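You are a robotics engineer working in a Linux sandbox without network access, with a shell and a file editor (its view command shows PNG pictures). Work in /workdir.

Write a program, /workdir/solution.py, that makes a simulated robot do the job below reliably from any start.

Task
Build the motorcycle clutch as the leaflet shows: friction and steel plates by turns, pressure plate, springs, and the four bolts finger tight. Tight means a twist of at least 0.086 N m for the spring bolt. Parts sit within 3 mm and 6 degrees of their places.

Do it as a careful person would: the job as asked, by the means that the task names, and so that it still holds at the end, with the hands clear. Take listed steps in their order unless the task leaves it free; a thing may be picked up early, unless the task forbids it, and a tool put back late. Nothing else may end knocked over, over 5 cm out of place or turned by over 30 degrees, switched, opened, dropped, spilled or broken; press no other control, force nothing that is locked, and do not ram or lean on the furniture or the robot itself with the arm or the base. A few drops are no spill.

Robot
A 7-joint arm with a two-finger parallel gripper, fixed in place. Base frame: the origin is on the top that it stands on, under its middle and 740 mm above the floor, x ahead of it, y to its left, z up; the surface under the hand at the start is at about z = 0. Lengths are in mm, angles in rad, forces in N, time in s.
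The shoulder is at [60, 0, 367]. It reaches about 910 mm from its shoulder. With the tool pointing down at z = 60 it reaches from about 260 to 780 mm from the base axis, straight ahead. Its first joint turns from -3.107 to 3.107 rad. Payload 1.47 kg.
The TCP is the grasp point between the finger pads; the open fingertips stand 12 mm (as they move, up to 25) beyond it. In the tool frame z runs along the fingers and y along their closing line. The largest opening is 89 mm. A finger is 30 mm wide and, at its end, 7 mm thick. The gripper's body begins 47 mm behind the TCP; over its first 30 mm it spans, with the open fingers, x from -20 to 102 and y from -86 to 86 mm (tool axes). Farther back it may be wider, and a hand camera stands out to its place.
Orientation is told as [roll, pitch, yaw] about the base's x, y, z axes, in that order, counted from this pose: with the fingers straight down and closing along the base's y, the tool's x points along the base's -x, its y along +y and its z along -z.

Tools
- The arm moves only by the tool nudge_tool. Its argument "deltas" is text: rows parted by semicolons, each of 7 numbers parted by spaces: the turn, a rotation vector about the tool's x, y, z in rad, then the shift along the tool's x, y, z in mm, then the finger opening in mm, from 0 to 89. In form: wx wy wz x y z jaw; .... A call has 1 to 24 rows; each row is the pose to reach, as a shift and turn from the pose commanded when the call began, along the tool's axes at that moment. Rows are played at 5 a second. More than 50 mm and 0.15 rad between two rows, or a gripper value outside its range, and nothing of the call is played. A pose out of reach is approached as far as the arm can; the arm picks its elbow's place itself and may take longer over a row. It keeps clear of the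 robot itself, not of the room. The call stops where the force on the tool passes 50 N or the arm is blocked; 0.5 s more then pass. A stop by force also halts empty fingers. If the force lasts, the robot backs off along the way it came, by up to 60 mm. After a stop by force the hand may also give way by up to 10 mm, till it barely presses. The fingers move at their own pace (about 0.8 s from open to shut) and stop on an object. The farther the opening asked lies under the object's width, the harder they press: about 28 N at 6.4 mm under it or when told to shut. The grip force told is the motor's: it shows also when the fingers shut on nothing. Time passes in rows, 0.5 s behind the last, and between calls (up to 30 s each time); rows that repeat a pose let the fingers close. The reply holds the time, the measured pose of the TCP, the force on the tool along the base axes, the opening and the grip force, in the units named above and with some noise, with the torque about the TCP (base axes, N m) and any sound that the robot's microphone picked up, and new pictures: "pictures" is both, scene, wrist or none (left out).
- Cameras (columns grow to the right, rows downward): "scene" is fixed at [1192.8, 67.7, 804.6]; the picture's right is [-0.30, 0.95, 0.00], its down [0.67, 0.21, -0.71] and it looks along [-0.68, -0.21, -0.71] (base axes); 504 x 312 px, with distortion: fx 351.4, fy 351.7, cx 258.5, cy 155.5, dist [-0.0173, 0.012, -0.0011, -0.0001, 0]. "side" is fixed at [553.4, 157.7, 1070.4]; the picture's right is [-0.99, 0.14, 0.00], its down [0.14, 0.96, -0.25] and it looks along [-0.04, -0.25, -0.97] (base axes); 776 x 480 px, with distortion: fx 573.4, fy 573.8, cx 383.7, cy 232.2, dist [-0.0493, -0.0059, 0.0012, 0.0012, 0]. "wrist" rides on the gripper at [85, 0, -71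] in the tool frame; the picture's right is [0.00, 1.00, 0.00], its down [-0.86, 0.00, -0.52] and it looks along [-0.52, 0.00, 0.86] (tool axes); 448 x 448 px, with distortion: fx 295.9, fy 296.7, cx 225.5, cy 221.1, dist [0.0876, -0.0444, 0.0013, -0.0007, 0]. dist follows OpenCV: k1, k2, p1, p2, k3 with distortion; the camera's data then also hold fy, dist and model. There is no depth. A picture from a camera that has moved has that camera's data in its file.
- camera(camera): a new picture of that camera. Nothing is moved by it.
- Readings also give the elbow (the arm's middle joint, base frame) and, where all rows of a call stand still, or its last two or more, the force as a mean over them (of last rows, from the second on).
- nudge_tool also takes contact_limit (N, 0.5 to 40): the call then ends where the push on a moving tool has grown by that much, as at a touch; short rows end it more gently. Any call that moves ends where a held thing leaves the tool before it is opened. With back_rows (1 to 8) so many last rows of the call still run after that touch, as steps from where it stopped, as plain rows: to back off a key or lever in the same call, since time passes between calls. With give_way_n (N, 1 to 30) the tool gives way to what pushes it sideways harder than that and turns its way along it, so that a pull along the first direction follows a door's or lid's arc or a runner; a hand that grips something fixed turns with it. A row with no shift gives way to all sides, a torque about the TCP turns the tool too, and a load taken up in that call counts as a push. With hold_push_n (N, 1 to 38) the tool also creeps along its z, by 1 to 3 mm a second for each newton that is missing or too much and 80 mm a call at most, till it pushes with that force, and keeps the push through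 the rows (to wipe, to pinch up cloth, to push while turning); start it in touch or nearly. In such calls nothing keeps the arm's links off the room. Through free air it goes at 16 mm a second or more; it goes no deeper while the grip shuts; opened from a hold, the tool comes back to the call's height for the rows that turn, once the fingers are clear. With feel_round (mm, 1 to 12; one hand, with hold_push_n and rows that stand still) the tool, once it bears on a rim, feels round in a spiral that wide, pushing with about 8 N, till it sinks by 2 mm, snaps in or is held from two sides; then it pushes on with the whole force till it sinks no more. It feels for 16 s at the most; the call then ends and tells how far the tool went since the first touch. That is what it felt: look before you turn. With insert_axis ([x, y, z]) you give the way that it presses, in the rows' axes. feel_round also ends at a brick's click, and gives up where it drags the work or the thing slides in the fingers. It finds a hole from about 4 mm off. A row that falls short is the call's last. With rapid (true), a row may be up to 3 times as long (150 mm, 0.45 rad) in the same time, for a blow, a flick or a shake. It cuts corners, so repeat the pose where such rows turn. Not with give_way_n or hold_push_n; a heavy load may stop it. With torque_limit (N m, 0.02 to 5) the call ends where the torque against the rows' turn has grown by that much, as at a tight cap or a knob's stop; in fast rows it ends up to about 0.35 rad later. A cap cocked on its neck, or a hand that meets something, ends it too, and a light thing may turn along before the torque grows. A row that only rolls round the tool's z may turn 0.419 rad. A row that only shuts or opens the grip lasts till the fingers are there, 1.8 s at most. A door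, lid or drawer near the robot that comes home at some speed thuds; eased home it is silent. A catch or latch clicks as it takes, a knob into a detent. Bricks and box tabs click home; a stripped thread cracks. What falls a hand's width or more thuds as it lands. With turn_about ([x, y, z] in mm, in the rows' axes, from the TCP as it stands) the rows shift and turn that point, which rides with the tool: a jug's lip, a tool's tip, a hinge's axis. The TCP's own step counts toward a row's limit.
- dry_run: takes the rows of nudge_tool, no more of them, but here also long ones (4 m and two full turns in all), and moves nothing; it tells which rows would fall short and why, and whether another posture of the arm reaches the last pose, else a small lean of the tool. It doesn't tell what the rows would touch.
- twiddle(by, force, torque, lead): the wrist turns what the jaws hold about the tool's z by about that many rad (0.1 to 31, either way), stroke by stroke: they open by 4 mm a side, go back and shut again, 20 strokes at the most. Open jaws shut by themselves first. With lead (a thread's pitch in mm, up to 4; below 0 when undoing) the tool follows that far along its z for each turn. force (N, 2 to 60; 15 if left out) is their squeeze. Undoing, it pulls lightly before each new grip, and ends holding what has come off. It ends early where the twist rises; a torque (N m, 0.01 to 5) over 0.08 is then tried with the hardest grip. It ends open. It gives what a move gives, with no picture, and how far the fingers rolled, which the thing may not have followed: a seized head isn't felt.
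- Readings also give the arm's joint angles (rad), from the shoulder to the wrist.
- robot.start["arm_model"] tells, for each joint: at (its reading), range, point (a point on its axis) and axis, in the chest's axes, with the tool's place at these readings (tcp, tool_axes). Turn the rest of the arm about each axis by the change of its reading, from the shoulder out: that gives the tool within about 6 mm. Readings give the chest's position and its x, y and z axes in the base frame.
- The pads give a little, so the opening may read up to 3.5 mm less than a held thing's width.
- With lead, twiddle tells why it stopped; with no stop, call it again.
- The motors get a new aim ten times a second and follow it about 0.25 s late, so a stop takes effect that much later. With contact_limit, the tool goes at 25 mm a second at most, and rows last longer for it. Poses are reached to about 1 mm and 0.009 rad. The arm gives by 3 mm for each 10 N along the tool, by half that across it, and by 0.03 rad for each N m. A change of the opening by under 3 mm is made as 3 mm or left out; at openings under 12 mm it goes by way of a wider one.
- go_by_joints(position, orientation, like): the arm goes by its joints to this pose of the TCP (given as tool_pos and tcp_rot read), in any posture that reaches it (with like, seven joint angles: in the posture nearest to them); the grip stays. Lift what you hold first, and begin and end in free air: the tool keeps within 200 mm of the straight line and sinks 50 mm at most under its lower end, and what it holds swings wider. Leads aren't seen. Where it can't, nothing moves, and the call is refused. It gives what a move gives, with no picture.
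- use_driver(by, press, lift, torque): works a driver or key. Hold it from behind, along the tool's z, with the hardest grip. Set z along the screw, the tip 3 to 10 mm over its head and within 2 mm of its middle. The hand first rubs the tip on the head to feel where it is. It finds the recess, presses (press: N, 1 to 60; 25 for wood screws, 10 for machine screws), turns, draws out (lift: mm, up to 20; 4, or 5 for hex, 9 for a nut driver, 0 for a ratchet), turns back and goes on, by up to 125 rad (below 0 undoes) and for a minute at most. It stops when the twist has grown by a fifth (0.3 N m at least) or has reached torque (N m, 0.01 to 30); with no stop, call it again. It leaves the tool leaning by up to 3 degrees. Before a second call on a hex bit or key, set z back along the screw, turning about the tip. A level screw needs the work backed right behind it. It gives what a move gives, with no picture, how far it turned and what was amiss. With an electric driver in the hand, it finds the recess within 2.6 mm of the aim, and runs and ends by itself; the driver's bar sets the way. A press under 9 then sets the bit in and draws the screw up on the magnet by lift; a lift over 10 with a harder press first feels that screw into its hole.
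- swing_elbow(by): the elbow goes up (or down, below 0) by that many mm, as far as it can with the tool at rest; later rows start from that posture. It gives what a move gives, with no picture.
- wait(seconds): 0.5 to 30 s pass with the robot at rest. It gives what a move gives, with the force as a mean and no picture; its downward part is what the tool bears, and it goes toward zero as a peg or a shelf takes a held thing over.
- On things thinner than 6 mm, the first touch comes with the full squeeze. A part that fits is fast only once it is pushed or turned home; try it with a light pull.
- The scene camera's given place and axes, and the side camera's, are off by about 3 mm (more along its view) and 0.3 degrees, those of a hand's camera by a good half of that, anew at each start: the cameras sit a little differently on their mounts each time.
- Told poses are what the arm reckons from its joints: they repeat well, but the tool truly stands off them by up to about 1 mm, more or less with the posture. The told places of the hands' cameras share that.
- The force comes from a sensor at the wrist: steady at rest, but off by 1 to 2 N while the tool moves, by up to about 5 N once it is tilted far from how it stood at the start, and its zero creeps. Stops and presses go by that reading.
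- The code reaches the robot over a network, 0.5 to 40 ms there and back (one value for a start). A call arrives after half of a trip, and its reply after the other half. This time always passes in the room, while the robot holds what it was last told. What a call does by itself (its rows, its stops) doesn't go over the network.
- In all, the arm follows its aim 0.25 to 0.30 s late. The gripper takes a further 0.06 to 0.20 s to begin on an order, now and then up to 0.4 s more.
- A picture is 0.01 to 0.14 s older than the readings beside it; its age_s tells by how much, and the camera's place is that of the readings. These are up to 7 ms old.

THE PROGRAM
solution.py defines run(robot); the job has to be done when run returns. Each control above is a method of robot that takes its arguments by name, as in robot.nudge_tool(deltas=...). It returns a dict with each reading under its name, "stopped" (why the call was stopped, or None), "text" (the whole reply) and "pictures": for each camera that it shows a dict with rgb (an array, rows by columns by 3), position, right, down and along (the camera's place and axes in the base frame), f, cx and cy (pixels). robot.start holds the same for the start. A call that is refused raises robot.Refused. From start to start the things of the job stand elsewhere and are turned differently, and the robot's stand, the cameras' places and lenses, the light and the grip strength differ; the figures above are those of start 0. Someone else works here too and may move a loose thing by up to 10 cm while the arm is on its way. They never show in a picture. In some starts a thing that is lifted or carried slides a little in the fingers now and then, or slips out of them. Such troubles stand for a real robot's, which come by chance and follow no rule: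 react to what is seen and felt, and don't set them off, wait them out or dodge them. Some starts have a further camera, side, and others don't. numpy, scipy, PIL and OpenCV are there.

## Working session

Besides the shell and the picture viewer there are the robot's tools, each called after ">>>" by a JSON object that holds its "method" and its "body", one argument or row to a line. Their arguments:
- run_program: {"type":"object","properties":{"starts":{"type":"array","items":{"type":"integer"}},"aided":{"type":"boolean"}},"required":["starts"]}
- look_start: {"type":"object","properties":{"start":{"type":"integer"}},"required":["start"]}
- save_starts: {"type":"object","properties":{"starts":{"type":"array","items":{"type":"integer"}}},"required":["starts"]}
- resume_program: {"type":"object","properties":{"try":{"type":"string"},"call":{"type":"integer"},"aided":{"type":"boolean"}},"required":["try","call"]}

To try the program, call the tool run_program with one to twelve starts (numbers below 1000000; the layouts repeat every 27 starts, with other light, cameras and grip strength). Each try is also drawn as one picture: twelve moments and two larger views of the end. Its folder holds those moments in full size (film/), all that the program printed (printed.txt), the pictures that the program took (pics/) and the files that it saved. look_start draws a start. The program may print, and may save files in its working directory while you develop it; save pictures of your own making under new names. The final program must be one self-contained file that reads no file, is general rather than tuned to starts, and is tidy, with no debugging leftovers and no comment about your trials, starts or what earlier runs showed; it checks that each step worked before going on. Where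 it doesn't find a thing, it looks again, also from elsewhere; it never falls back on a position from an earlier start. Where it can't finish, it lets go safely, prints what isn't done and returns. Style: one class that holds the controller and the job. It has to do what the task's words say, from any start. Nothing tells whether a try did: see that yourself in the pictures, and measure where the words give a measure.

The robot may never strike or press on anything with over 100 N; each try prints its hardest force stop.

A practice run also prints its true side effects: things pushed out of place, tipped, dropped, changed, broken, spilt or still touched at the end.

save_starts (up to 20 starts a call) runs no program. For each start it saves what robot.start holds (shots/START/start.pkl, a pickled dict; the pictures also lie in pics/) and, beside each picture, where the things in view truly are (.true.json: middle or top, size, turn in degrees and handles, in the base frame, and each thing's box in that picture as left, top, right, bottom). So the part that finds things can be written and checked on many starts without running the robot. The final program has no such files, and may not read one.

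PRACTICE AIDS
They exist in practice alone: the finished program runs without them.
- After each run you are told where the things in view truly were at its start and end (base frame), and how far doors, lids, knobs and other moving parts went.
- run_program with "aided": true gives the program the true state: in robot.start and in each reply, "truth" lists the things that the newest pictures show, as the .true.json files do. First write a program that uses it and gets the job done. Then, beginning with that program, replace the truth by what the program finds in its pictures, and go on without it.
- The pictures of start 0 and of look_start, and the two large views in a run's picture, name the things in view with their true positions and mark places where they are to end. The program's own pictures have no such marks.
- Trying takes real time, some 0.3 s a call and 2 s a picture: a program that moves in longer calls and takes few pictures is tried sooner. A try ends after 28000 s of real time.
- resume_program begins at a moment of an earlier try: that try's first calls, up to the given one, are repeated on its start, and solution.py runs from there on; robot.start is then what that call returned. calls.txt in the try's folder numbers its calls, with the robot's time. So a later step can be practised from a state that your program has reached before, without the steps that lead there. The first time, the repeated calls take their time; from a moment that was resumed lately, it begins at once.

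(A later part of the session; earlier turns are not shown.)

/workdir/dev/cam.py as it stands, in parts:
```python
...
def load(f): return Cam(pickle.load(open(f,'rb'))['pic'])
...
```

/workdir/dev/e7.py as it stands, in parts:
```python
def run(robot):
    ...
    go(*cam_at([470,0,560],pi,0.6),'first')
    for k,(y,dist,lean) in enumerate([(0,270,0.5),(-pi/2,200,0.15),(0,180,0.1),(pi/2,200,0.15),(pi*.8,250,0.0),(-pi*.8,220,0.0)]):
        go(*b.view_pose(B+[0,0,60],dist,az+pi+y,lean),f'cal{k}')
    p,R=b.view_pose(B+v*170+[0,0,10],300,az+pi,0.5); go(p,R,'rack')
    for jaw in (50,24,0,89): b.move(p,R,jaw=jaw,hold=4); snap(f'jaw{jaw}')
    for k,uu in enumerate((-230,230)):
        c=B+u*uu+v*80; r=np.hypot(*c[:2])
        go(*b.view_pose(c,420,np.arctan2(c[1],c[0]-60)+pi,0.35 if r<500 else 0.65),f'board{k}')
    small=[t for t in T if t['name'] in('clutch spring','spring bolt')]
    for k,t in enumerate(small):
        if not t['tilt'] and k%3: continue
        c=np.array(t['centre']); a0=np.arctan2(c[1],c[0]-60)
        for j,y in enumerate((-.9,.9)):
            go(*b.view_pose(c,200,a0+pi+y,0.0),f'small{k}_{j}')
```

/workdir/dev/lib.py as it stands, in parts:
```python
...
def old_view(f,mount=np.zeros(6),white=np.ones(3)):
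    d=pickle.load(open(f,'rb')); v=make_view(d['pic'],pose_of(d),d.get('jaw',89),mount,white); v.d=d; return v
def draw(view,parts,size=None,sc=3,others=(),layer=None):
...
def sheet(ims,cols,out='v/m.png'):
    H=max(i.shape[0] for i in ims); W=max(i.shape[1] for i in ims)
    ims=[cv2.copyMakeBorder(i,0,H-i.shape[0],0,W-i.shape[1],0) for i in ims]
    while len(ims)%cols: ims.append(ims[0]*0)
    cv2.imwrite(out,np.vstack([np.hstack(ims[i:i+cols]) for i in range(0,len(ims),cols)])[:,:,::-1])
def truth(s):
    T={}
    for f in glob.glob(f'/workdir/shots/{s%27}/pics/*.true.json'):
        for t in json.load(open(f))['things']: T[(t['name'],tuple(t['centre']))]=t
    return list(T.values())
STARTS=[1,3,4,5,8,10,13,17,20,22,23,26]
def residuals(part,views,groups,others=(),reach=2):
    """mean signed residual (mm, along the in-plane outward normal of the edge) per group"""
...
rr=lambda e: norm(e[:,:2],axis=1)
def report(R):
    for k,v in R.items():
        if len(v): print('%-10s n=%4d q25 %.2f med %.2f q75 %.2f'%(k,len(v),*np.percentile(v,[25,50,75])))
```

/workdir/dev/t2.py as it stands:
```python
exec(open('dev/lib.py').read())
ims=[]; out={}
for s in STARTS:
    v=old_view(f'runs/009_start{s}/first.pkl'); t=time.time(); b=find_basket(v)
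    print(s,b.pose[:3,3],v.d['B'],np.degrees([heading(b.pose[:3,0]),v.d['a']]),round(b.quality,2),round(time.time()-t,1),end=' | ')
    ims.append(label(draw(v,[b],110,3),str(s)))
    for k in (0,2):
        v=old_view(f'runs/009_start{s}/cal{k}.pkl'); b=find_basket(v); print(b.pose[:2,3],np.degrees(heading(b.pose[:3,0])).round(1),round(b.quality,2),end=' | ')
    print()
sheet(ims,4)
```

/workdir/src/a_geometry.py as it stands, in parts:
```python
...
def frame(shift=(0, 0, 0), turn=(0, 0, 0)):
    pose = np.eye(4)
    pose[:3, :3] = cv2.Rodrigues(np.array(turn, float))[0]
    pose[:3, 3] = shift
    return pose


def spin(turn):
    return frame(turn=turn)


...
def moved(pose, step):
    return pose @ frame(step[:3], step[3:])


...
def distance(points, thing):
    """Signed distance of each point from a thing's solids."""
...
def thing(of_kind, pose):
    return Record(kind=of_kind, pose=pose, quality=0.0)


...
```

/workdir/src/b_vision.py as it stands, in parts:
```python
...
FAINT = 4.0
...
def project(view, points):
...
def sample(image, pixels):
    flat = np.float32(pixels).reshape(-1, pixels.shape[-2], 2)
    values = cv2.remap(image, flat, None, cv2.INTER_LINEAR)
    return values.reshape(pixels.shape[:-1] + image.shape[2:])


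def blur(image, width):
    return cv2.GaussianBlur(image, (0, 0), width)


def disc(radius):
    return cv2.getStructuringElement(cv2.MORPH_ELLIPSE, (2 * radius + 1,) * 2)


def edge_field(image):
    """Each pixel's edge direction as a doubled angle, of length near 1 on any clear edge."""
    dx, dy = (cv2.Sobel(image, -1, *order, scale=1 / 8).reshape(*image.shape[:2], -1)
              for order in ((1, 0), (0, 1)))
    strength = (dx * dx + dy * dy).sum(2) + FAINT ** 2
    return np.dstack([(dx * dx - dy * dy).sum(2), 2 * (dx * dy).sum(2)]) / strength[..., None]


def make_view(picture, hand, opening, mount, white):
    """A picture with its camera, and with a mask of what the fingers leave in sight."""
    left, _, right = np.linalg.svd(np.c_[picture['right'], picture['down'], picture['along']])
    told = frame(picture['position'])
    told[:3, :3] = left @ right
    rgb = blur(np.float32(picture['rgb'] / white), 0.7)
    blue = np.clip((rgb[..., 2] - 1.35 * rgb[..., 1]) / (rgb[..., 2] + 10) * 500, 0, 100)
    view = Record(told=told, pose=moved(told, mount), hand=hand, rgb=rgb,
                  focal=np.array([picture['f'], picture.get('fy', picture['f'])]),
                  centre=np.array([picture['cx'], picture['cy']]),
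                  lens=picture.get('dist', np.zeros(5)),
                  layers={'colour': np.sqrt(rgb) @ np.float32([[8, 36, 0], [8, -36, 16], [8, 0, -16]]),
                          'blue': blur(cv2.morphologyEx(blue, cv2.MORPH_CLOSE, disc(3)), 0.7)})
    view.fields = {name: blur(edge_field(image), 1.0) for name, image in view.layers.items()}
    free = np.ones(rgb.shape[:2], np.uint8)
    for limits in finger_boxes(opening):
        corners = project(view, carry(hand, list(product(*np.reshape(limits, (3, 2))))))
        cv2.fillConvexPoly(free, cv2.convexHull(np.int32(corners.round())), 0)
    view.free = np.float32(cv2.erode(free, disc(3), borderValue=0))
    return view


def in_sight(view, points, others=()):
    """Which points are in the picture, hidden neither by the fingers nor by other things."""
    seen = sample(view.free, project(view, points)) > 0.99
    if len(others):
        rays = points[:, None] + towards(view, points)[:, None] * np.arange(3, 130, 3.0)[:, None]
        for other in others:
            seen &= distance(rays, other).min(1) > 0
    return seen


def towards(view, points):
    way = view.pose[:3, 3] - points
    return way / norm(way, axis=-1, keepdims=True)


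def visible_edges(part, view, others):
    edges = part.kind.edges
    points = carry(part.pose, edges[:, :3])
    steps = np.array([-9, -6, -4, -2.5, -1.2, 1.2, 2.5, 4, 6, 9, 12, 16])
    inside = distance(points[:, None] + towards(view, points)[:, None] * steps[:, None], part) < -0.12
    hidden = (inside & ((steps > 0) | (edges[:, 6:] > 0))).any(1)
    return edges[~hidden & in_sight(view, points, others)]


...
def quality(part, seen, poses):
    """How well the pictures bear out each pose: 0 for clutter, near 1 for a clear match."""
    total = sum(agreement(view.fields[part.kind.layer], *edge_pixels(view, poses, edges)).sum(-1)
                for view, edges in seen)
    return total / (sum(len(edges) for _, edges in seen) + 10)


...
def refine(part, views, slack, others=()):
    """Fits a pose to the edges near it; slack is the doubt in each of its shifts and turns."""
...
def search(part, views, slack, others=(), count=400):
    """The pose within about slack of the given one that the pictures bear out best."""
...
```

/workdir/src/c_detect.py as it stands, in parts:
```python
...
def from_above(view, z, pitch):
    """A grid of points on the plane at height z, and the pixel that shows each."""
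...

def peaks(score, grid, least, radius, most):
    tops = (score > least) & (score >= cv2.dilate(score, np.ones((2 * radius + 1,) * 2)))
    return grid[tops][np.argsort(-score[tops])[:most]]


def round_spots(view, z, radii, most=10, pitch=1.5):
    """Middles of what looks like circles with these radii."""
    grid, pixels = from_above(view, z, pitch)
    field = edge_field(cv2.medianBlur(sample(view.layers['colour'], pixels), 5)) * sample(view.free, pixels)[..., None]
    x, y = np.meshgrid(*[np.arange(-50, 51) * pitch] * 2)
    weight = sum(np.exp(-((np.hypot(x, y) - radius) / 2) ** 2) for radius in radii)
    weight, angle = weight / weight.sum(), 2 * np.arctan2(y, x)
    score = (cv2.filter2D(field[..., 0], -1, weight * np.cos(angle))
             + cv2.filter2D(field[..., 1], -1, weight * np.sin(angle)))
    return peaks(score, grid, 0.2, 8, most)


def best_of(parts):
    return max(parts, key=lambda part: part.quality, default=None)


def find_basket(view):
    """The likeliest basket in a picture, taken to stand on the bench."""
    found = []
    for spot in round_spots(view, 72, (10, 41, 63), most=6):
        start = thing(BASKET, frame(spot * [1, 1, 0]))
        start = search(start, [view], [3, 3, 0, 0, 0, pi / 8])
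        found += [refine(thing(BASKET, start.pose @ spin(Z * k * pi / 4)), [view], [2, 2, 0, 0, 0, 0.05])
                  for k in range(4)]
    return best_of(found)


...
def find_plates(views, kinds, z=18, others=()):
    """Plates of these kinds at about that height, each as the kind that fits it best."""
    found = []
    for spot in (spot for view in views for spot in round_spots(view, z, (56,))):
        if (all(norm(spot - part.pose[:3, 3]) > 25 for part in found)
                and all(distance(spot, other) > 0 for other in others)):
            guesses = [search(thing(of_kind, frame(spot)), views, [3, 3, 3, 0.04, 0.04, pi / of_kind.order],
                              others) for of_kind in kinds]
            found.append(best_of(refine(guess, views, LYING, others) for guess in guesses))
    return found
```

View /workdir/v/m.png

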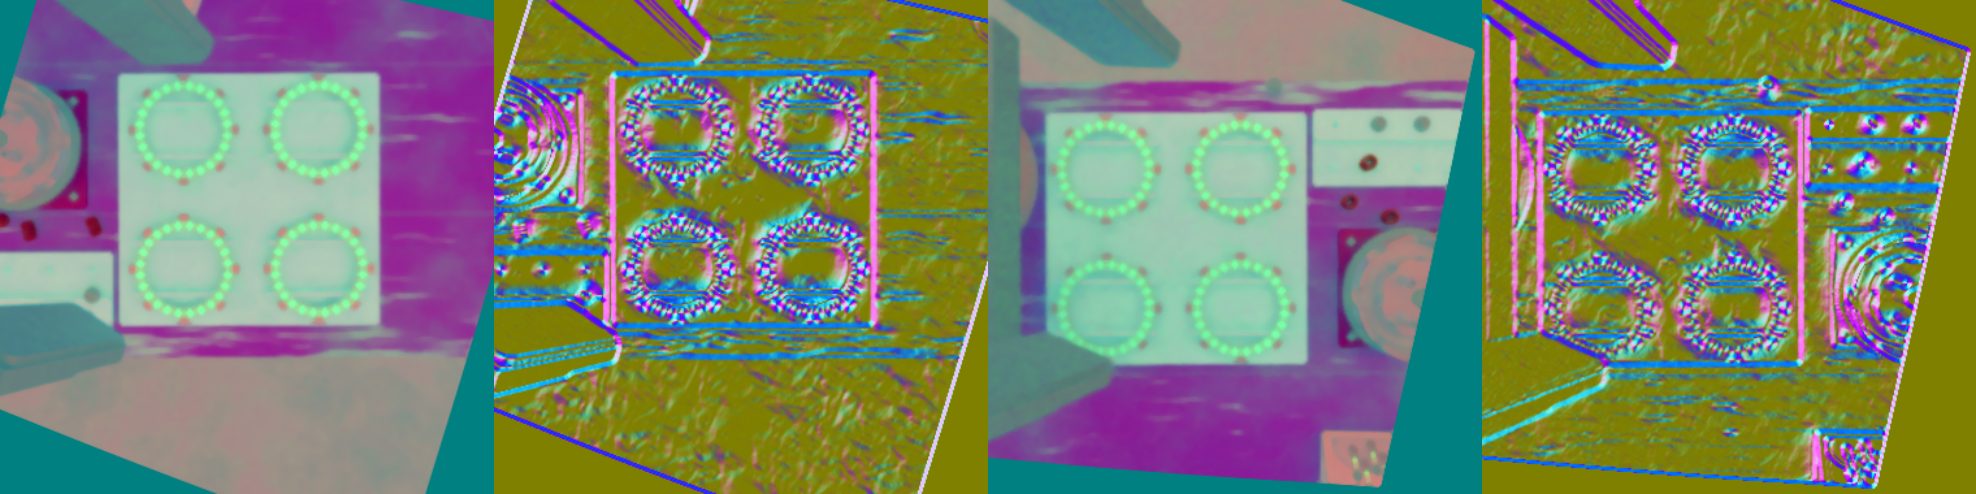

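```bash
cd /workdir; python3 - <<'EOF'
s=open('/workdir/src/c_detect.py').read()
a=s.index("def round_spots"); b=s.index("def best_of")
s=s[:a]+'''def round_spots(view, z, radii, most=8, pitch=1.5):
    """Middles of what looks like circles with these radii."""
    grid, pixels = from_above(view, z, pitch)
    dx, dy = unit_slopes(blur(sample(view.layers['colour'], pixels), 1)) * sample(view.free, pixels)[..., None]
    x, y = np.meshgrid(*[np.arange(-50, 51) * pitch] * 2)
    score, angle = 0, np.arctan2(y, x)
    for radius in radii:
        weight = np.exp(-((np.hypot(x, y) - radius) / 2) ** 2)
        outward = cv2.filter2D(dx, -1, weight * np.cos(angle)) + cv2.filter2D(dy, -1, weight * np.sin(angle))
        score += norm(outward, axis=2) / weight.sum()
    return peaks(score, grid, 0.45, 14, most)


'''+s[b:]
s=s.replace("round_spots(view, z, (56,))","round_spots(view, z, (44, 56))").replace("(10, 41, 63)","(10, 64)")
open('/workdir/src/c_detect.py','w').write(s)
s=open('/workdir/src/b_vision.py').read()
a=s.index("def edge_field"); b=s.index("def make_view")
s=s[:a]+'''def unit_slopes(image):
    """Each channel's slopes, scaled so that together they are near 1 on any clear edge."""
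    slopes = np.array([cv2.Sobel(image, -1, *order, scale=1 / 8).reshape(*image.shape[:2], -1)
                       for order in ((1, 0), (0, 1))])
    return slopes / np.sqrt((slopes ** 2).sum((0, 3), keepdims=True) + FAINT ** 2)


def edge_field(image):
    """Each pixel's edge direction as a doubled angle."""
    dx, dy = unit_slopes(image)
    return blur(np.dstack([(dx * dx - dy * dy).sum(2), 2 * (dx * dy).sum(2)]), 1.0)


'''+s[b:]
s=s.replace("blur(edge_field(image), 1.0)","edge_field(image)")
open('/workdir/src/b_vision.py','w').write(s)
EOF
python3 dev/t6.py; python3 dev/t2.py | cut -c1-150
```

```text
1 3.0s s 0.60(-0.4 1.2 1.3|0) s 0.66(-0.7 0.7 0.9|-0) s 0.56(-0.4 1.0 0.8|-0) p 0.70(-0.5 0.5 -5.0|0) f 0.68(-0.4 0.9 0.3|-0)
3 5.2s s 0.60(-0.8 -0.7 0.8|-1) s 0.50(-0.6 -0.7 -0.4|0) s 0.53(0.2 -1.1 3.1|-0) p 0.67(0.4 0.2 -2.8|0) xs0.50[  55. -143.   22.] f 0.51(-0.5 -2.3 0.8|0) f 0.57(-0.2 -1.8 2.1|-0) f 0.52(-0.3 -2.2 -0.7|-0) f 0.62(-0.1 -2.3 1.1|-0)
4 6.7s s 0.66(0.3 0.2 1.7|-0) s 0.52(0.3 0.4 1.9|-0) s 0.58(1.3 0.8 1.4|-0) p 0.70(0.4 0.4 -2.8|0) f 0.52(0.2 -2.2 1.1|-0) f 0.57(0.4 -1.9 0.2|-0) f 0.53(1.0 -2.2 0.0|-0) f 0.62(0.8 -1.6 -0.5|-0) p!! 0.07(4.4 -2.8 -0.3|32)
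5 6.1s s 0.65(-0.6 0.6 0.9|-0) s 0.59(-0.2 0.2 2.4|-0) s 0.49(0.2 1.5 0.8|-0) p 0.67(1.0 1.2 -1.8|-0) f 0.54(0.0 1.0 0.2|-0) f 0.49(-0.1 1.2 -0.7|0) f 0.60(-0.1 1.1 0.4|0) f 0.49(0.1 1.6 -0.6|0)
8 5.4s s 0.65(-0.5 -0.8 1.5|-0) s 0.62(-0.8 -0.9 1.8|-0) s 0.53(0.4 -0.5 0.6|-1) p 0.69(0.0 -1.9 -3.2|-1) f 0.51(-0.0 -0.2 0.1|-0) f 0.58(-0.2 0.6 0.3|-0) f 0.45(-0.7 0.1 -0.5|-0) f 0.44(-0.3 0.4 -0.6|0) p!! 0.08(-5.5 -2.9 2.1|18)
10 5.7s s 0.66(-0.3 -0.7 1.0|0) s 0.60(0.5 -0.1 1.7|-0) s 0.53(0.7 0.0 1.0|-0) p 0.70(0.9 -0.1 -3.9|-0) f 0.50(-0.6 0.1 0.3|0) f 0.55(-0.1 -0.3 0.5|-0) f 0.50(-0.5 0.2 0.3|0) f 0.61(-0.1 -0.2 0.3|-0)
13 5.9s s 0.62(-0.7 0.2 0.3|-0) s 0.60(-0.2 -0.5 2.0|0) s 0.50(0.2 0.7 1.5|-0) p 0.67(0.1 -0.2 -3.0|1) f 0.49(-0.5 1.9 0.7|0) f 0.55(-0.1 1.6 1.8|0) f 0.51(-1.3 1.8 -0.2|0) f 0.60(-0.8 1.3 0.5|0) p!! 0.11(-2.1 4.4 -0.6|41) s!! 0.09(6.1 7.3 0.6|-6)
17 5.6s s 0.66(0.1 0.8 0.9|-0) s 0.59(0.7 0.1 1.7|0) s 0.51(0.7 0.9 0.8|-0) p 0.68(1.5 0.9 -3.1|-1) f 0.51(-0.6 0.4 0.4|-0) f 0.55(-0.0 0.0 -0.0|-0) f 0.51(-0.3 0.2 -0.1|-0) f 0.63(0.1 0.1 -0.4|-0) p!! 0.10(-7.3 2.4 1.0|30)
20 5.4s s 0.61(1.0 0.1 0.7|0) s 0.65(0.3 0.2 0.6|0) s 0.50(1.1 0.6 0.9|0) p 0.69(1.8 1.2 -2.2|0) p!! 0.08(4.4 -4.2 3.6|-5) f 0.48(0.7 0.8 0.6|-0) f 0.52(1.0 0.4 -0.1|0) f 0.48(0.9 1.0 0.9|-0) f 0.60(0.9 0.4 0.8|-0) p!! 0.09(6.7 -0.7 -2.6|8)
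22 5.3s s 0.53(0.4 3.9 1.0|-1) s 0.47(-0.3 4.8 1.3|-1) s 0.53(1.3 4.9 3.7|-0) p 0.66(0.7 5.9 -2.4|-0) f 0.49(1.3 -2.7 1.1|-0) f 0.55(1.1 -1.7 -0.4|-0) f 0.50(3.1 -2.7 0.4|-1) f 0.58(2.3 -1.7 0.0|-0)
23 6.2s s 0.65(0.5 -0.3 1.2|-1) s 0.51(1.3 0.8 1.6|-0) s 0.57(1.1 0.1 2.0|-0) p 0.69(2.5 1.7 -2.3|1) f 0.51(0.6 -0.0 0.8|0) f 0.57(0.9 -0.1 0.7|0) f 0.53(0.3 -0.1 0.8|0) f 0.62(0.6 -0.1 0.4|-0)
26 5.9s s 0.61(1.3 -0.3 1.0|-0) s 0.57(1.3 0.0 1.2|-0) s 0.49(1.4 0.8 1.1|-0) p 0.67(0.9 1.2 -2.8|0) f 0.49(1.1 -1.0 0.9|0) f 0.56(1.3 -1.0 0.0|0) f 0.51(1.5 -1.2 0.2|-0) f 0.63(1.4 -0.1 -0.8|0)
s in       n=2246 q25 -0.20 med 0.00 q75 0.19
s out      n=2930 q25 -0.02 med 0.16 q75 0.37
s tooth    n=1124 q25 -0.43 med -0.13 q75 0.10
s side     n=1459 q25 -0.23 med -0.01 q75 0.25
p out      n=1023 q25 -0.85 med -0.21 q75 0.31
p boss     n= 308 q25 -0.47 med -0.13 q75 0.25
f in       n=2682 q25 -0.58 med 0.06 q75 0.64
f out      n=2646 q25 -0.44 med -0.15 q75 0.12
f tab      n=1315 q25 0.06 med 0.25 q75 0.48
f side     n=2640 q25 0.07 med 0.27 q75 0.47
1 [ 475.32 -286.27    0.  ] [ 476.04 -287.69   -0.  ] [134.99 495.  ] 0.6 0.8 | [ 475.15 -286.91] 135.1 0.71 | [ 475.21 -287.13] 135.0 0.74 | 
3 [512.42  18.57   0.  ] [510.  17.   0.] [  0.25 360.  ] 0.61 0.8 | [512.41  18.05] 0.1 0.72 | [512.2   17.52] 0.1 0.66 | 
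4 [511.67 114.1    0.  ] [510. 117.   0.] [ -0.2 360. ] 0.61 0.8 | [511.54 114.96] -0.2 0.72 | [511.62 115.13] -0.2 0.72 | 
5 [ 442.27 -206.88    0.  ] [ 444.46 -206.81    0.  ] [134.78 315.  ] 0.56 0.8 | [ 442.36 -205.9 ] 135.0 0.74 | [ 442.72 -205.67] 135.0 0.58 | 
8 [538.73 134.7    0.  ] [540. 133.  -0.] [ -0.26 180.  ] 0.54 0.8 | [538.56 134.91] -0.2 0.64 | [538.97 134.85] -0.2 0.62 | 
10 [ 443.34 -208.69    0.  ] [ 443.46 -207.31    0.  ] [134.59 315.  ] 0.57 0.9 | [ 442.36 -208.29] 135.0 0.75 | [ 442.48 -208.26] 134.9 0.72 | 
13 [509.23 122.55   0.  ] [510. 117.   0.] [  0.38 360.  ] 0.62 0.9 | [508.91 120.94] 0.4 0.74 | [509.61 119.96] 0.2 0.75 | 
17 [ 444.07 -133.7     0.  ] [ 443.46 -136.31    0.  ] [135.02 315.  ] 0.57 0.9 | [ 444.54 -134.6 ] 134.9 0.74 | [ 444.63 -135.09] 134.8 0.73 | 
20 [ 479.95 -101.58    0.  ] [ 478.46 -101.31    0.  ] [134.94 315.  ] 0.6 0.8 | [ 478.84 -102.19] 134.9 0.74 | [ 478.18 -102.08] 134.8 0.58 | 
22 [512.24  20.97   0.  ] [510.  17.   0.] [ -0.37 360.  ] 0.6 0.9 | [511.48  15.82] -0.6 0.67 | [509.62  16.4 ] -0.4 0.47 | 
23 [512.43 117.94   0.  ] [510. 117.   0.] [  0.13 360.  ] 0.61 0.8 | [511.36 118.05] 0.1 0.7 | [511.91 117.98] 0.1 0.55 | 
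26 [511.91 115.71   0.  ] [510. 117.   0.] [ -0.01 360.  ] 0.6 0.9 | [511.96 116.14] -0.0 0.67 | [510.86 114.83] -0.2 0.45 | 
```

```bash
cd /workdir; cat > dev/t8.py <<'EOF'
exec(open('dev/lib.py').read())
cal=pickle.load(open('dev/cal.pkl','rb')); ims=[]
for s in (4,13,20,22,23,26):
    v=old_view(f'runs/009_start{s}/rack.pkl',*cal[s][1:]); rgb=v.rgb
    g=rgb.mean(2); ch=norm(np.log(rgb+8)-np.log(rgb+8).mean(2,keepdims=True),axis=2)
    dark=np.clip((100-g)/35,0,1)*np.exp(-(ch/.13)**2)
    sl=np.s_[60:360,90:330]
    ims+=[np.clip(rgb,0,255).astype(np.uint8)[sl],np.dstack([dark*255,dark*255,np.maximum(dark*255,v.layers['blue']*2.55)]).astype(np.uint8)[sl]]
sheet([cv2.resize(i,None,fx=1.3,fy=1.3) for i in ims],6)
EOF
python3 dev/t8.py
```

```text
(no output)
```

View /workdir/v/m.png

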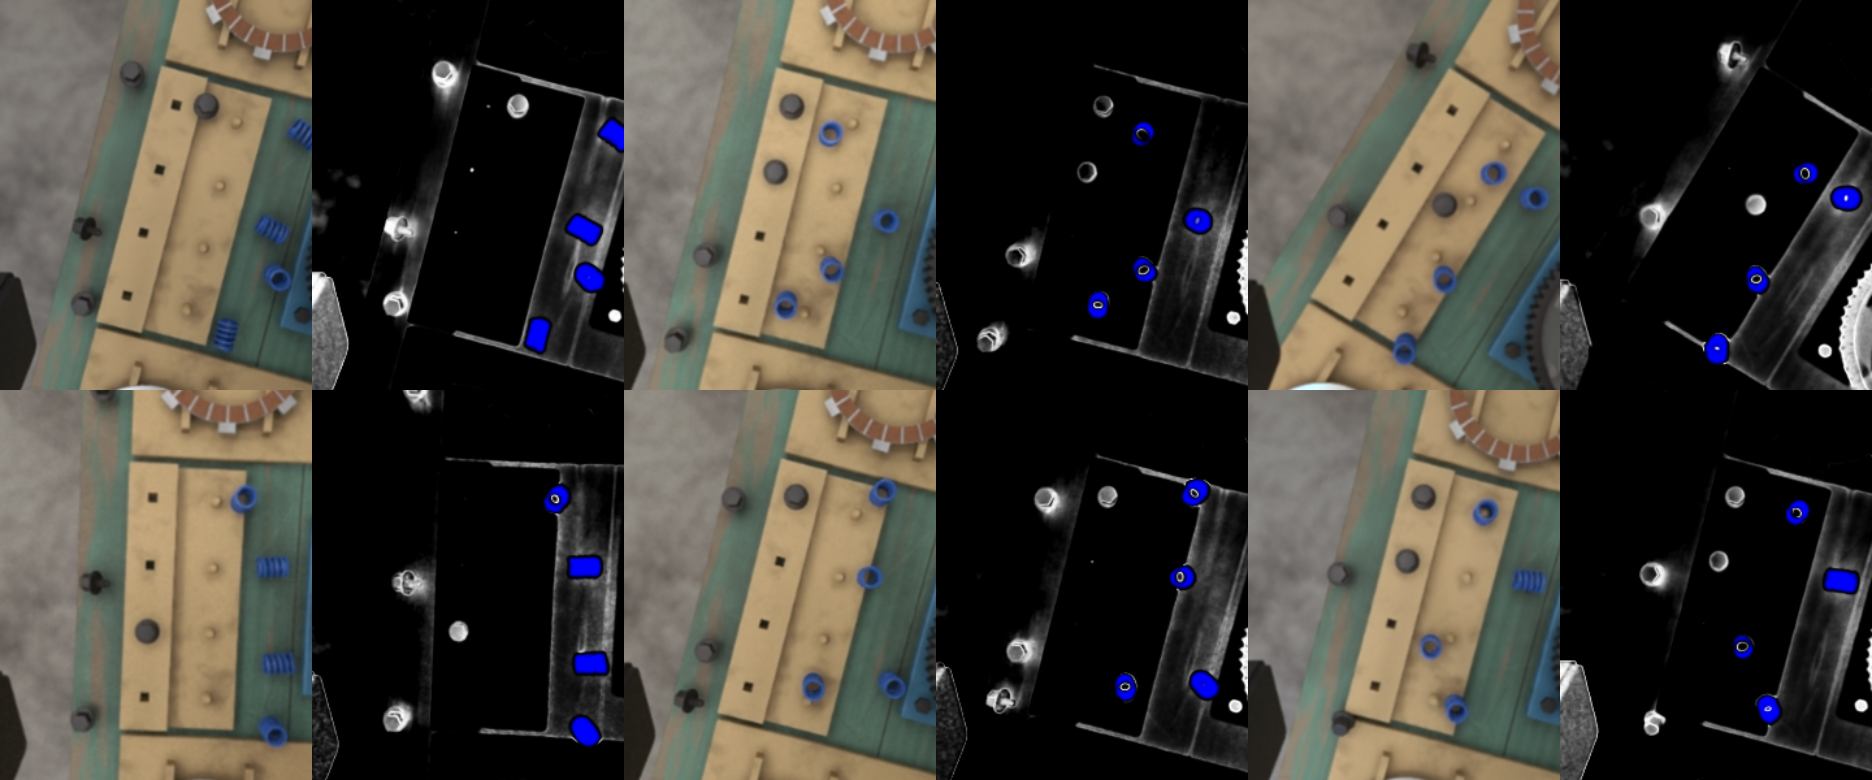

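```bash
cd /workdir; python3 - <<'EOF'
s=open('/workdir/src/b_vision.py').read()
a=s.index("    blue = np.clip("); b=s.index("    view.fields =")
s=s[:a]+'''    blue = np.clip((rgb[..., 2] - 1.35 * rgb[..., 1]) / (rgb[..., 2] + 10) * 5, 0, 1)
    blue = blur(cv2.morphologyEx(blue, cv2.MORPH_CLOSE, disc(3)), 0.7)
    dark = np.clip((130 - rgb.mean(2)) / 50, 0, 1) * np.exp(-np.log(rgb + 8).var(2) / 0.004)
    view = Record(told=told, pose=moved(told, mount), hand=hand, rgb=rgb,
                  focal=np.array([picture['f'], picture.get('fy', picture['f'])]),
                  centre=np.array([picture['cx'], picture['cy']]),
                  lens=picture.get('dist', np.zeros(5)), tints={'spring': blue, 'bolt': dark},
                  layers={'colour': np.sqrt(rgb) @ np.float32([[8, 36, 0], [8, -36, 16], [8, 0, -16]]),
                          'blue': 100 * blue})
'''+s[b:]
s=s.replace("return total / (sum(len(edges) for _, edges in seen) + 10)","return total / (sum(len(edges) for _, edges in seen) + 30)")
open('/workdir/src/b_vision.py','w').write(s)
s=open('/workdir/src/c_detect.py').read()
s=s.replace("""        if (all(norm(spot - part.pose[:3, 3]) > 25 for part in found)
                and all(distance(spot, other) > 0 for other in others)):""","""        if all(norm(spot - part.pose[:3, 3]) > 25 for part in found):""")
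s=s.replace("for spot in (spot for view in views for spot in round_spots(view, z, (44, 56))):","for spot in (spot for view in views for spot in round_spots(view, z, (44, 56), others)):")
s=s.replace("def round_spots(view, z, radii, most=8, pitch=1.5):","def round_spots(view, z, radii, others=(), pitch=1.5):")
s=s.replace("return peaks(score, grid, 0.45, 14, most)","return peaks(view, score, grid, 0.45, 14, others)")
s=s.replace("round_spots(view, 72, (10, 64), most=6)","round_spots(view, 72, (10, 64))")
a=s.index("def peaks"); b=s.index("def round_spots")
s=s[:a]+'''def peaks(view, score, grid, least, radius, others):
    """The best few tops of a score that no other thing hides."""
    tops = (score > least) & (score >= cv2.dilate(score, np.ones((2 * radius + 1,) * 2)))
    spots = grid[tops][np.argsort(-score[tops])]
    return spots[~hidden(view, spots, others)][:8]


'''+s[b:]
s+='''

def tinted_spots(view, of_kind, z, others):
    """Middles of small blots in a spring's or a bolt's colour."""
    grid, pixels = from_above(view, z, 1.0)
    tint = sample(view.tints[of_kind.name] * view.free, pixels)
    return peaks(view, blur(tint, 5) - blur(tint, 12), grid, 0.17, 8, others)


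def fit_small(of_kind, spot, views, others):
    """The spring or bolt near a spot, standing or lying."""
    if of_kind is SPRING:
        poses = [frame(spot)] + [frame(spot - 3 * Z, Z * a) @ spin(Y * pi / 2) for a in np.arange(6) * pi / 6]
    else:
        poses = [frame(spot), frame(spot - 3 * Z, Y * pi)] + [
            frame(spot - 3 * Z, Z * a) @ spin(Y * 1.94) @ frame(-3 * Z) for a in np.arange(12) * pi / 6]
    slack = np.array([6, 6, 6, 0.3, 0.3, pi / 6 * (of_kind is BOLT)])
    guesses = [search(thing(of_kind, pose), views, slack, others, 250) for pose in poses]
    guesses.sort(key=lambda guess: -guess.quality)
    return best_of(refine(search(guess, views, slack / 2, others), views, slack / 2, others)
                   for guess in guesses[:3])
'''
open('/workdir/src/c_detect.py','w').write(s)
s=open('/workdir/src/b_vision.py').read()
a=s.index("def in_sight"); b=s.index("def towards")
s=s[:a]+'''def hidden(view, points, others):
    """Which points lie behind other things."""
    rays = points[:, None] + towards(view, points)[:, None] * np.arange(3, 140, 3.0)[:, None]
    return np.any([np.zeros(len(points))] + [distance(rays, other).min(1) < 0 for other in others], 0)


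def in_sight(view, points, others=()):
    return (sample(view.free, project(view, points)) > 0.99) & ~hidden(view, points, others)


'''+s[b:]
s=s.replace("""    hidden = (inside & ((steps > 0) | (edges[:, 6:] > 0))).any(1)
    return edges[~hidden & in_sight(view, points, others)]""","""    covered = (inside & ((steps > 0) | (edges[:, 6:] > 0))).any(1)
    return edges[~covered & in_sight(view, points, others)]""")
open('/workdir/src/b_vision.py','w').write(s)
EOF
cat > dev/t9.py <<'EOF'
exec(open('dev/lib.py').read())
cal=pickle.load(open('dev/cal.pkl','rb')); ims=[]; RES={}
up=lambda e: np.tile(Z,(len(e),1))*np.sign(e[:,2:3])
G={'spring':{'s side':(lambda e:abs(e[:,5])>.9,rad),'s end':(lambda e:abs(e[:,5])<.1,up),'s endr':(lambda e:abs(e[:,5])<.1,rad)},
 'bolt':{'hex top r':(lambda e:(e[:,2]>10.5),rad),'hex top z':(lambda e:(e[:,2]>10.5),up),'hex side':(lambda e:(abs(e[:,5])>.9)&(e[:,2]>0),rad),'flange':(lambda e:rr(e)>9,rad),'shank':(lambda e:(abs(e[:,5])>.9)&(e[:,2]<0),rad),'tip':(lambda e:e[:,2]<-10.5,up)}}
for s in STARTS:
    T=[t for t in truth(s) if t['name'] in('clutch spring','spring bolt')]; O=[thing(BASKET,cal[s][0])]
    v=old_view(f'runs/009_start{s}/rack.pkl',*cal[s][1:]); o=[]
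    for K,n in ((SPRING,'clutch spring'),(BOLT,'spring bolt')):
        o.append([int(min(norm(np.array(t['centre'])-p) for t in T if t['name']==n)) for p in tinted_spots(v,K,14,O)])
    print(s,o,end=' ')
    for f in sorted(glob.glob(f'runs/009_start{s}/small*_0.pkl')):
        V=[old_view(g,*cal[s][1:]) for g in (f,f.replace('_0.pkl','_1.pkl'))]
        c=V[0].told[:3,3]+200*V[0].told[:3,2]; t=min(T,key=lambda t:norm(t['centre']-c)); K=SPRING if 'clutch' in t['name'] else BOLT
        sp=tinted_spots(V[0],K,14,O)
        if not len(sp): print('none',end=' '); continue
        t0=time.time(); p=fit_small(K,min(sp,key=lambda p:norm(p-c)),V,O); e=p.pose[:3,3]-t['centre']
        print('%s%.2f(%.1f %.1f %.1f|%.0f/%d)'%(K.name[0],p.quality,*e,np.degrees(np.arccos(p.pose[2,2])),t['tilt']),end=' ')
        if K is BOLT and len(ims)<32: ims+=[draw(v,[p],56,3.5,O) for v in V]
        for n,v in residuals(p,V,G[K.name],O).items(): RES.setdefault(n,[]).extend(v)
    print()
report(RES); print(time.time()-t0); sheet(ims,8)
EOF
python3 dev/t9.py
```

```text
1 [[3, 3, 6, 5], [5, 7, 1, 6]] 
3 [[3, 7, 8], [1, 3, 3, 3, 141, 250]] s0.40(-0.8 -3.3 -1.5|10/0) s0.33(-0.9 -1.4 -2.3|96/90) b0.52(0.0 -1.0 0.4|2/0) 
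4 [[3, 6, 6, 6], [3, 3, 3, 230, 218, 157, 8, 145]] s0.40(-0.7 -2.1 -2.4|96/90) s0.38(0.9 -1.1 0.0|88/90) s0.38(-1.0 1.1 -0.6|96/90) b0.37(0.3 -0.7 1.5|110/111) 
5 [[3, 6, 3, 6], [1, 2, 3, 3, 229, 185, 222]] s0.40(1.2 0.4 -0.3|83/90) s0.52(-1.0 0.6 -0.8|4/0) b0.49(0.6 1.4 0.1|2/0) 
8 [[3, 3, 3, 4], [0, 0, 3, 274, 3, 219, 229, 165]] s0.50(0.1 -1.1 0.0|8/0) s0.48(-0.6 1.3 -1.0|5/0) b0.52(-0.5 0.0 -0.4|2/0) 
10 [[6, 6, 3], [1, 3, 3, 3, 215]] s0.40(-0.4 -0.5 1.7|17/90) s0.35(-0.5 -1.5 -1.1|80/90) b0.43(0.2 -0.4 -0.1|3/0) 
13 [[3, 5, 6, 5], [3, 1, 0, 5, 231, 157, 217]] s0.40(-0.2 -1.3 -1.9|10/0) s0.38(-2.6 0.4 -1.9|13/0) b0.35(-0.9 -0.1 -0.2|3/0) 
17 [[6, 3, 5, 5], [1, 0, 0, 3, 253, 219, 220, 192]] s0.36(0.4 1.1 2.2|101/90) s0.45(-0.1 -1.3 -2.4|9/0) b0.51(0.5 0.4 -0.3|1/0) 
20 [[3, 4, 5, 5], [3, 3, 8]] s0.40(-2.0 -1.1 -2.1|10/0) s0.44(-0.1 1.7 -1.7|12/0) b0.38(-0.7 -0.4 0.5|110/110) b0.34(0.4 -0.0 -0.3|3/0) 
22 [[3, 6, 6, 7], [1, 3, 5, 230, 137, 10, 7]] s0.41(1.0 -2.7 -1.8|11/0) s0.40(0.8 -0.9 1.5|80/90) s0.41(2.7 -1.9 -0.5|99/90) s0.45(1.4 -2.1 -2.0|8/0) b0.34(2.5 -0.3 1.4|111/111) b0.51(2.4 -0.6 0.1|2/0) 
23 [[3, 5, 6, 5], [2, 3, 3, 173, 8, 234]] s0.43(-0.4 -1.9 -2.3|9/0) s0.40(0.6 -1.2 -1.6|10/0) b0.38(0.5 0.1 -0.3|4/0) b0.37(0.7 -0.1 1.4|111/111) 
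26 [[6, 3, 6, 5], [0, 4, 1, 4, 157]] s0.42(0.5 -2.9 -2.3|11/0) s0.45(-0.1 -0.8 1.2|71/90) s0.41(-0.1 0.5 -1.5|12/0) b0.39(1.2 -0.5 -0.1|3/0) b0.30(-0.5 0.3 6.0|173/28) 
s side     n= 682 q25 -0.83 med -0.32 q75 0.00
s end      n= 534 q25 -0.69 med -0.13 q75 0.16
s endr     n= 472 q25 -0.37 med -0.07 q75 0.11
hex top r  n= 387 q25 -0.66 med -0.36 q75 -0.13
hex top z  n= 324 q25 -0.51 med -0.05 q75 0.66
hex side   n= 209 q25 -0.69 med -0.33 q75 0.13
flange     n= 742 q25 -0.34 med -0.11 q75 0.13
shank      n=  59 q25 -0.42 med -0.26 q75 -0.13
tip        n=  73 q25 -0.81 med -0.46 q75 0.19
0.5238962173461914
```

View /workdir/v/m.png

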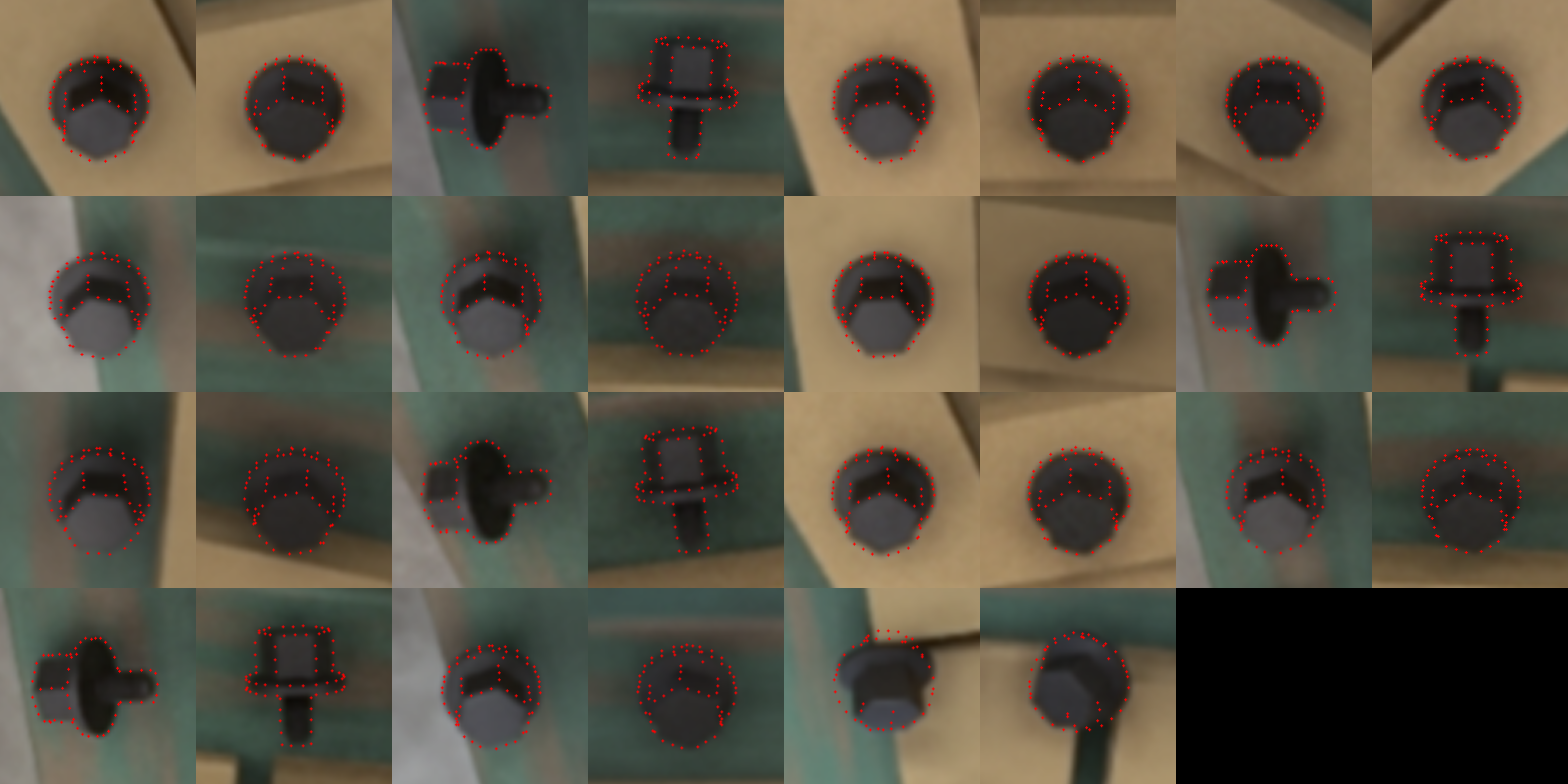

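```bash
cd /workdir; sed -i 's/if K is BOLT and len(ims)<32: ims+=\[draw(v,\[p\],56,3.5,O) for v in V\]/if K is SPRING and len(ims)<32: ims+=[draw(v,[p],56,3.5,O,layer=l) for v in V for l in (None,"blue")]/' dev/t9.py; python3 dev/t9.py >/dev/null
```

```text
(no output)
```

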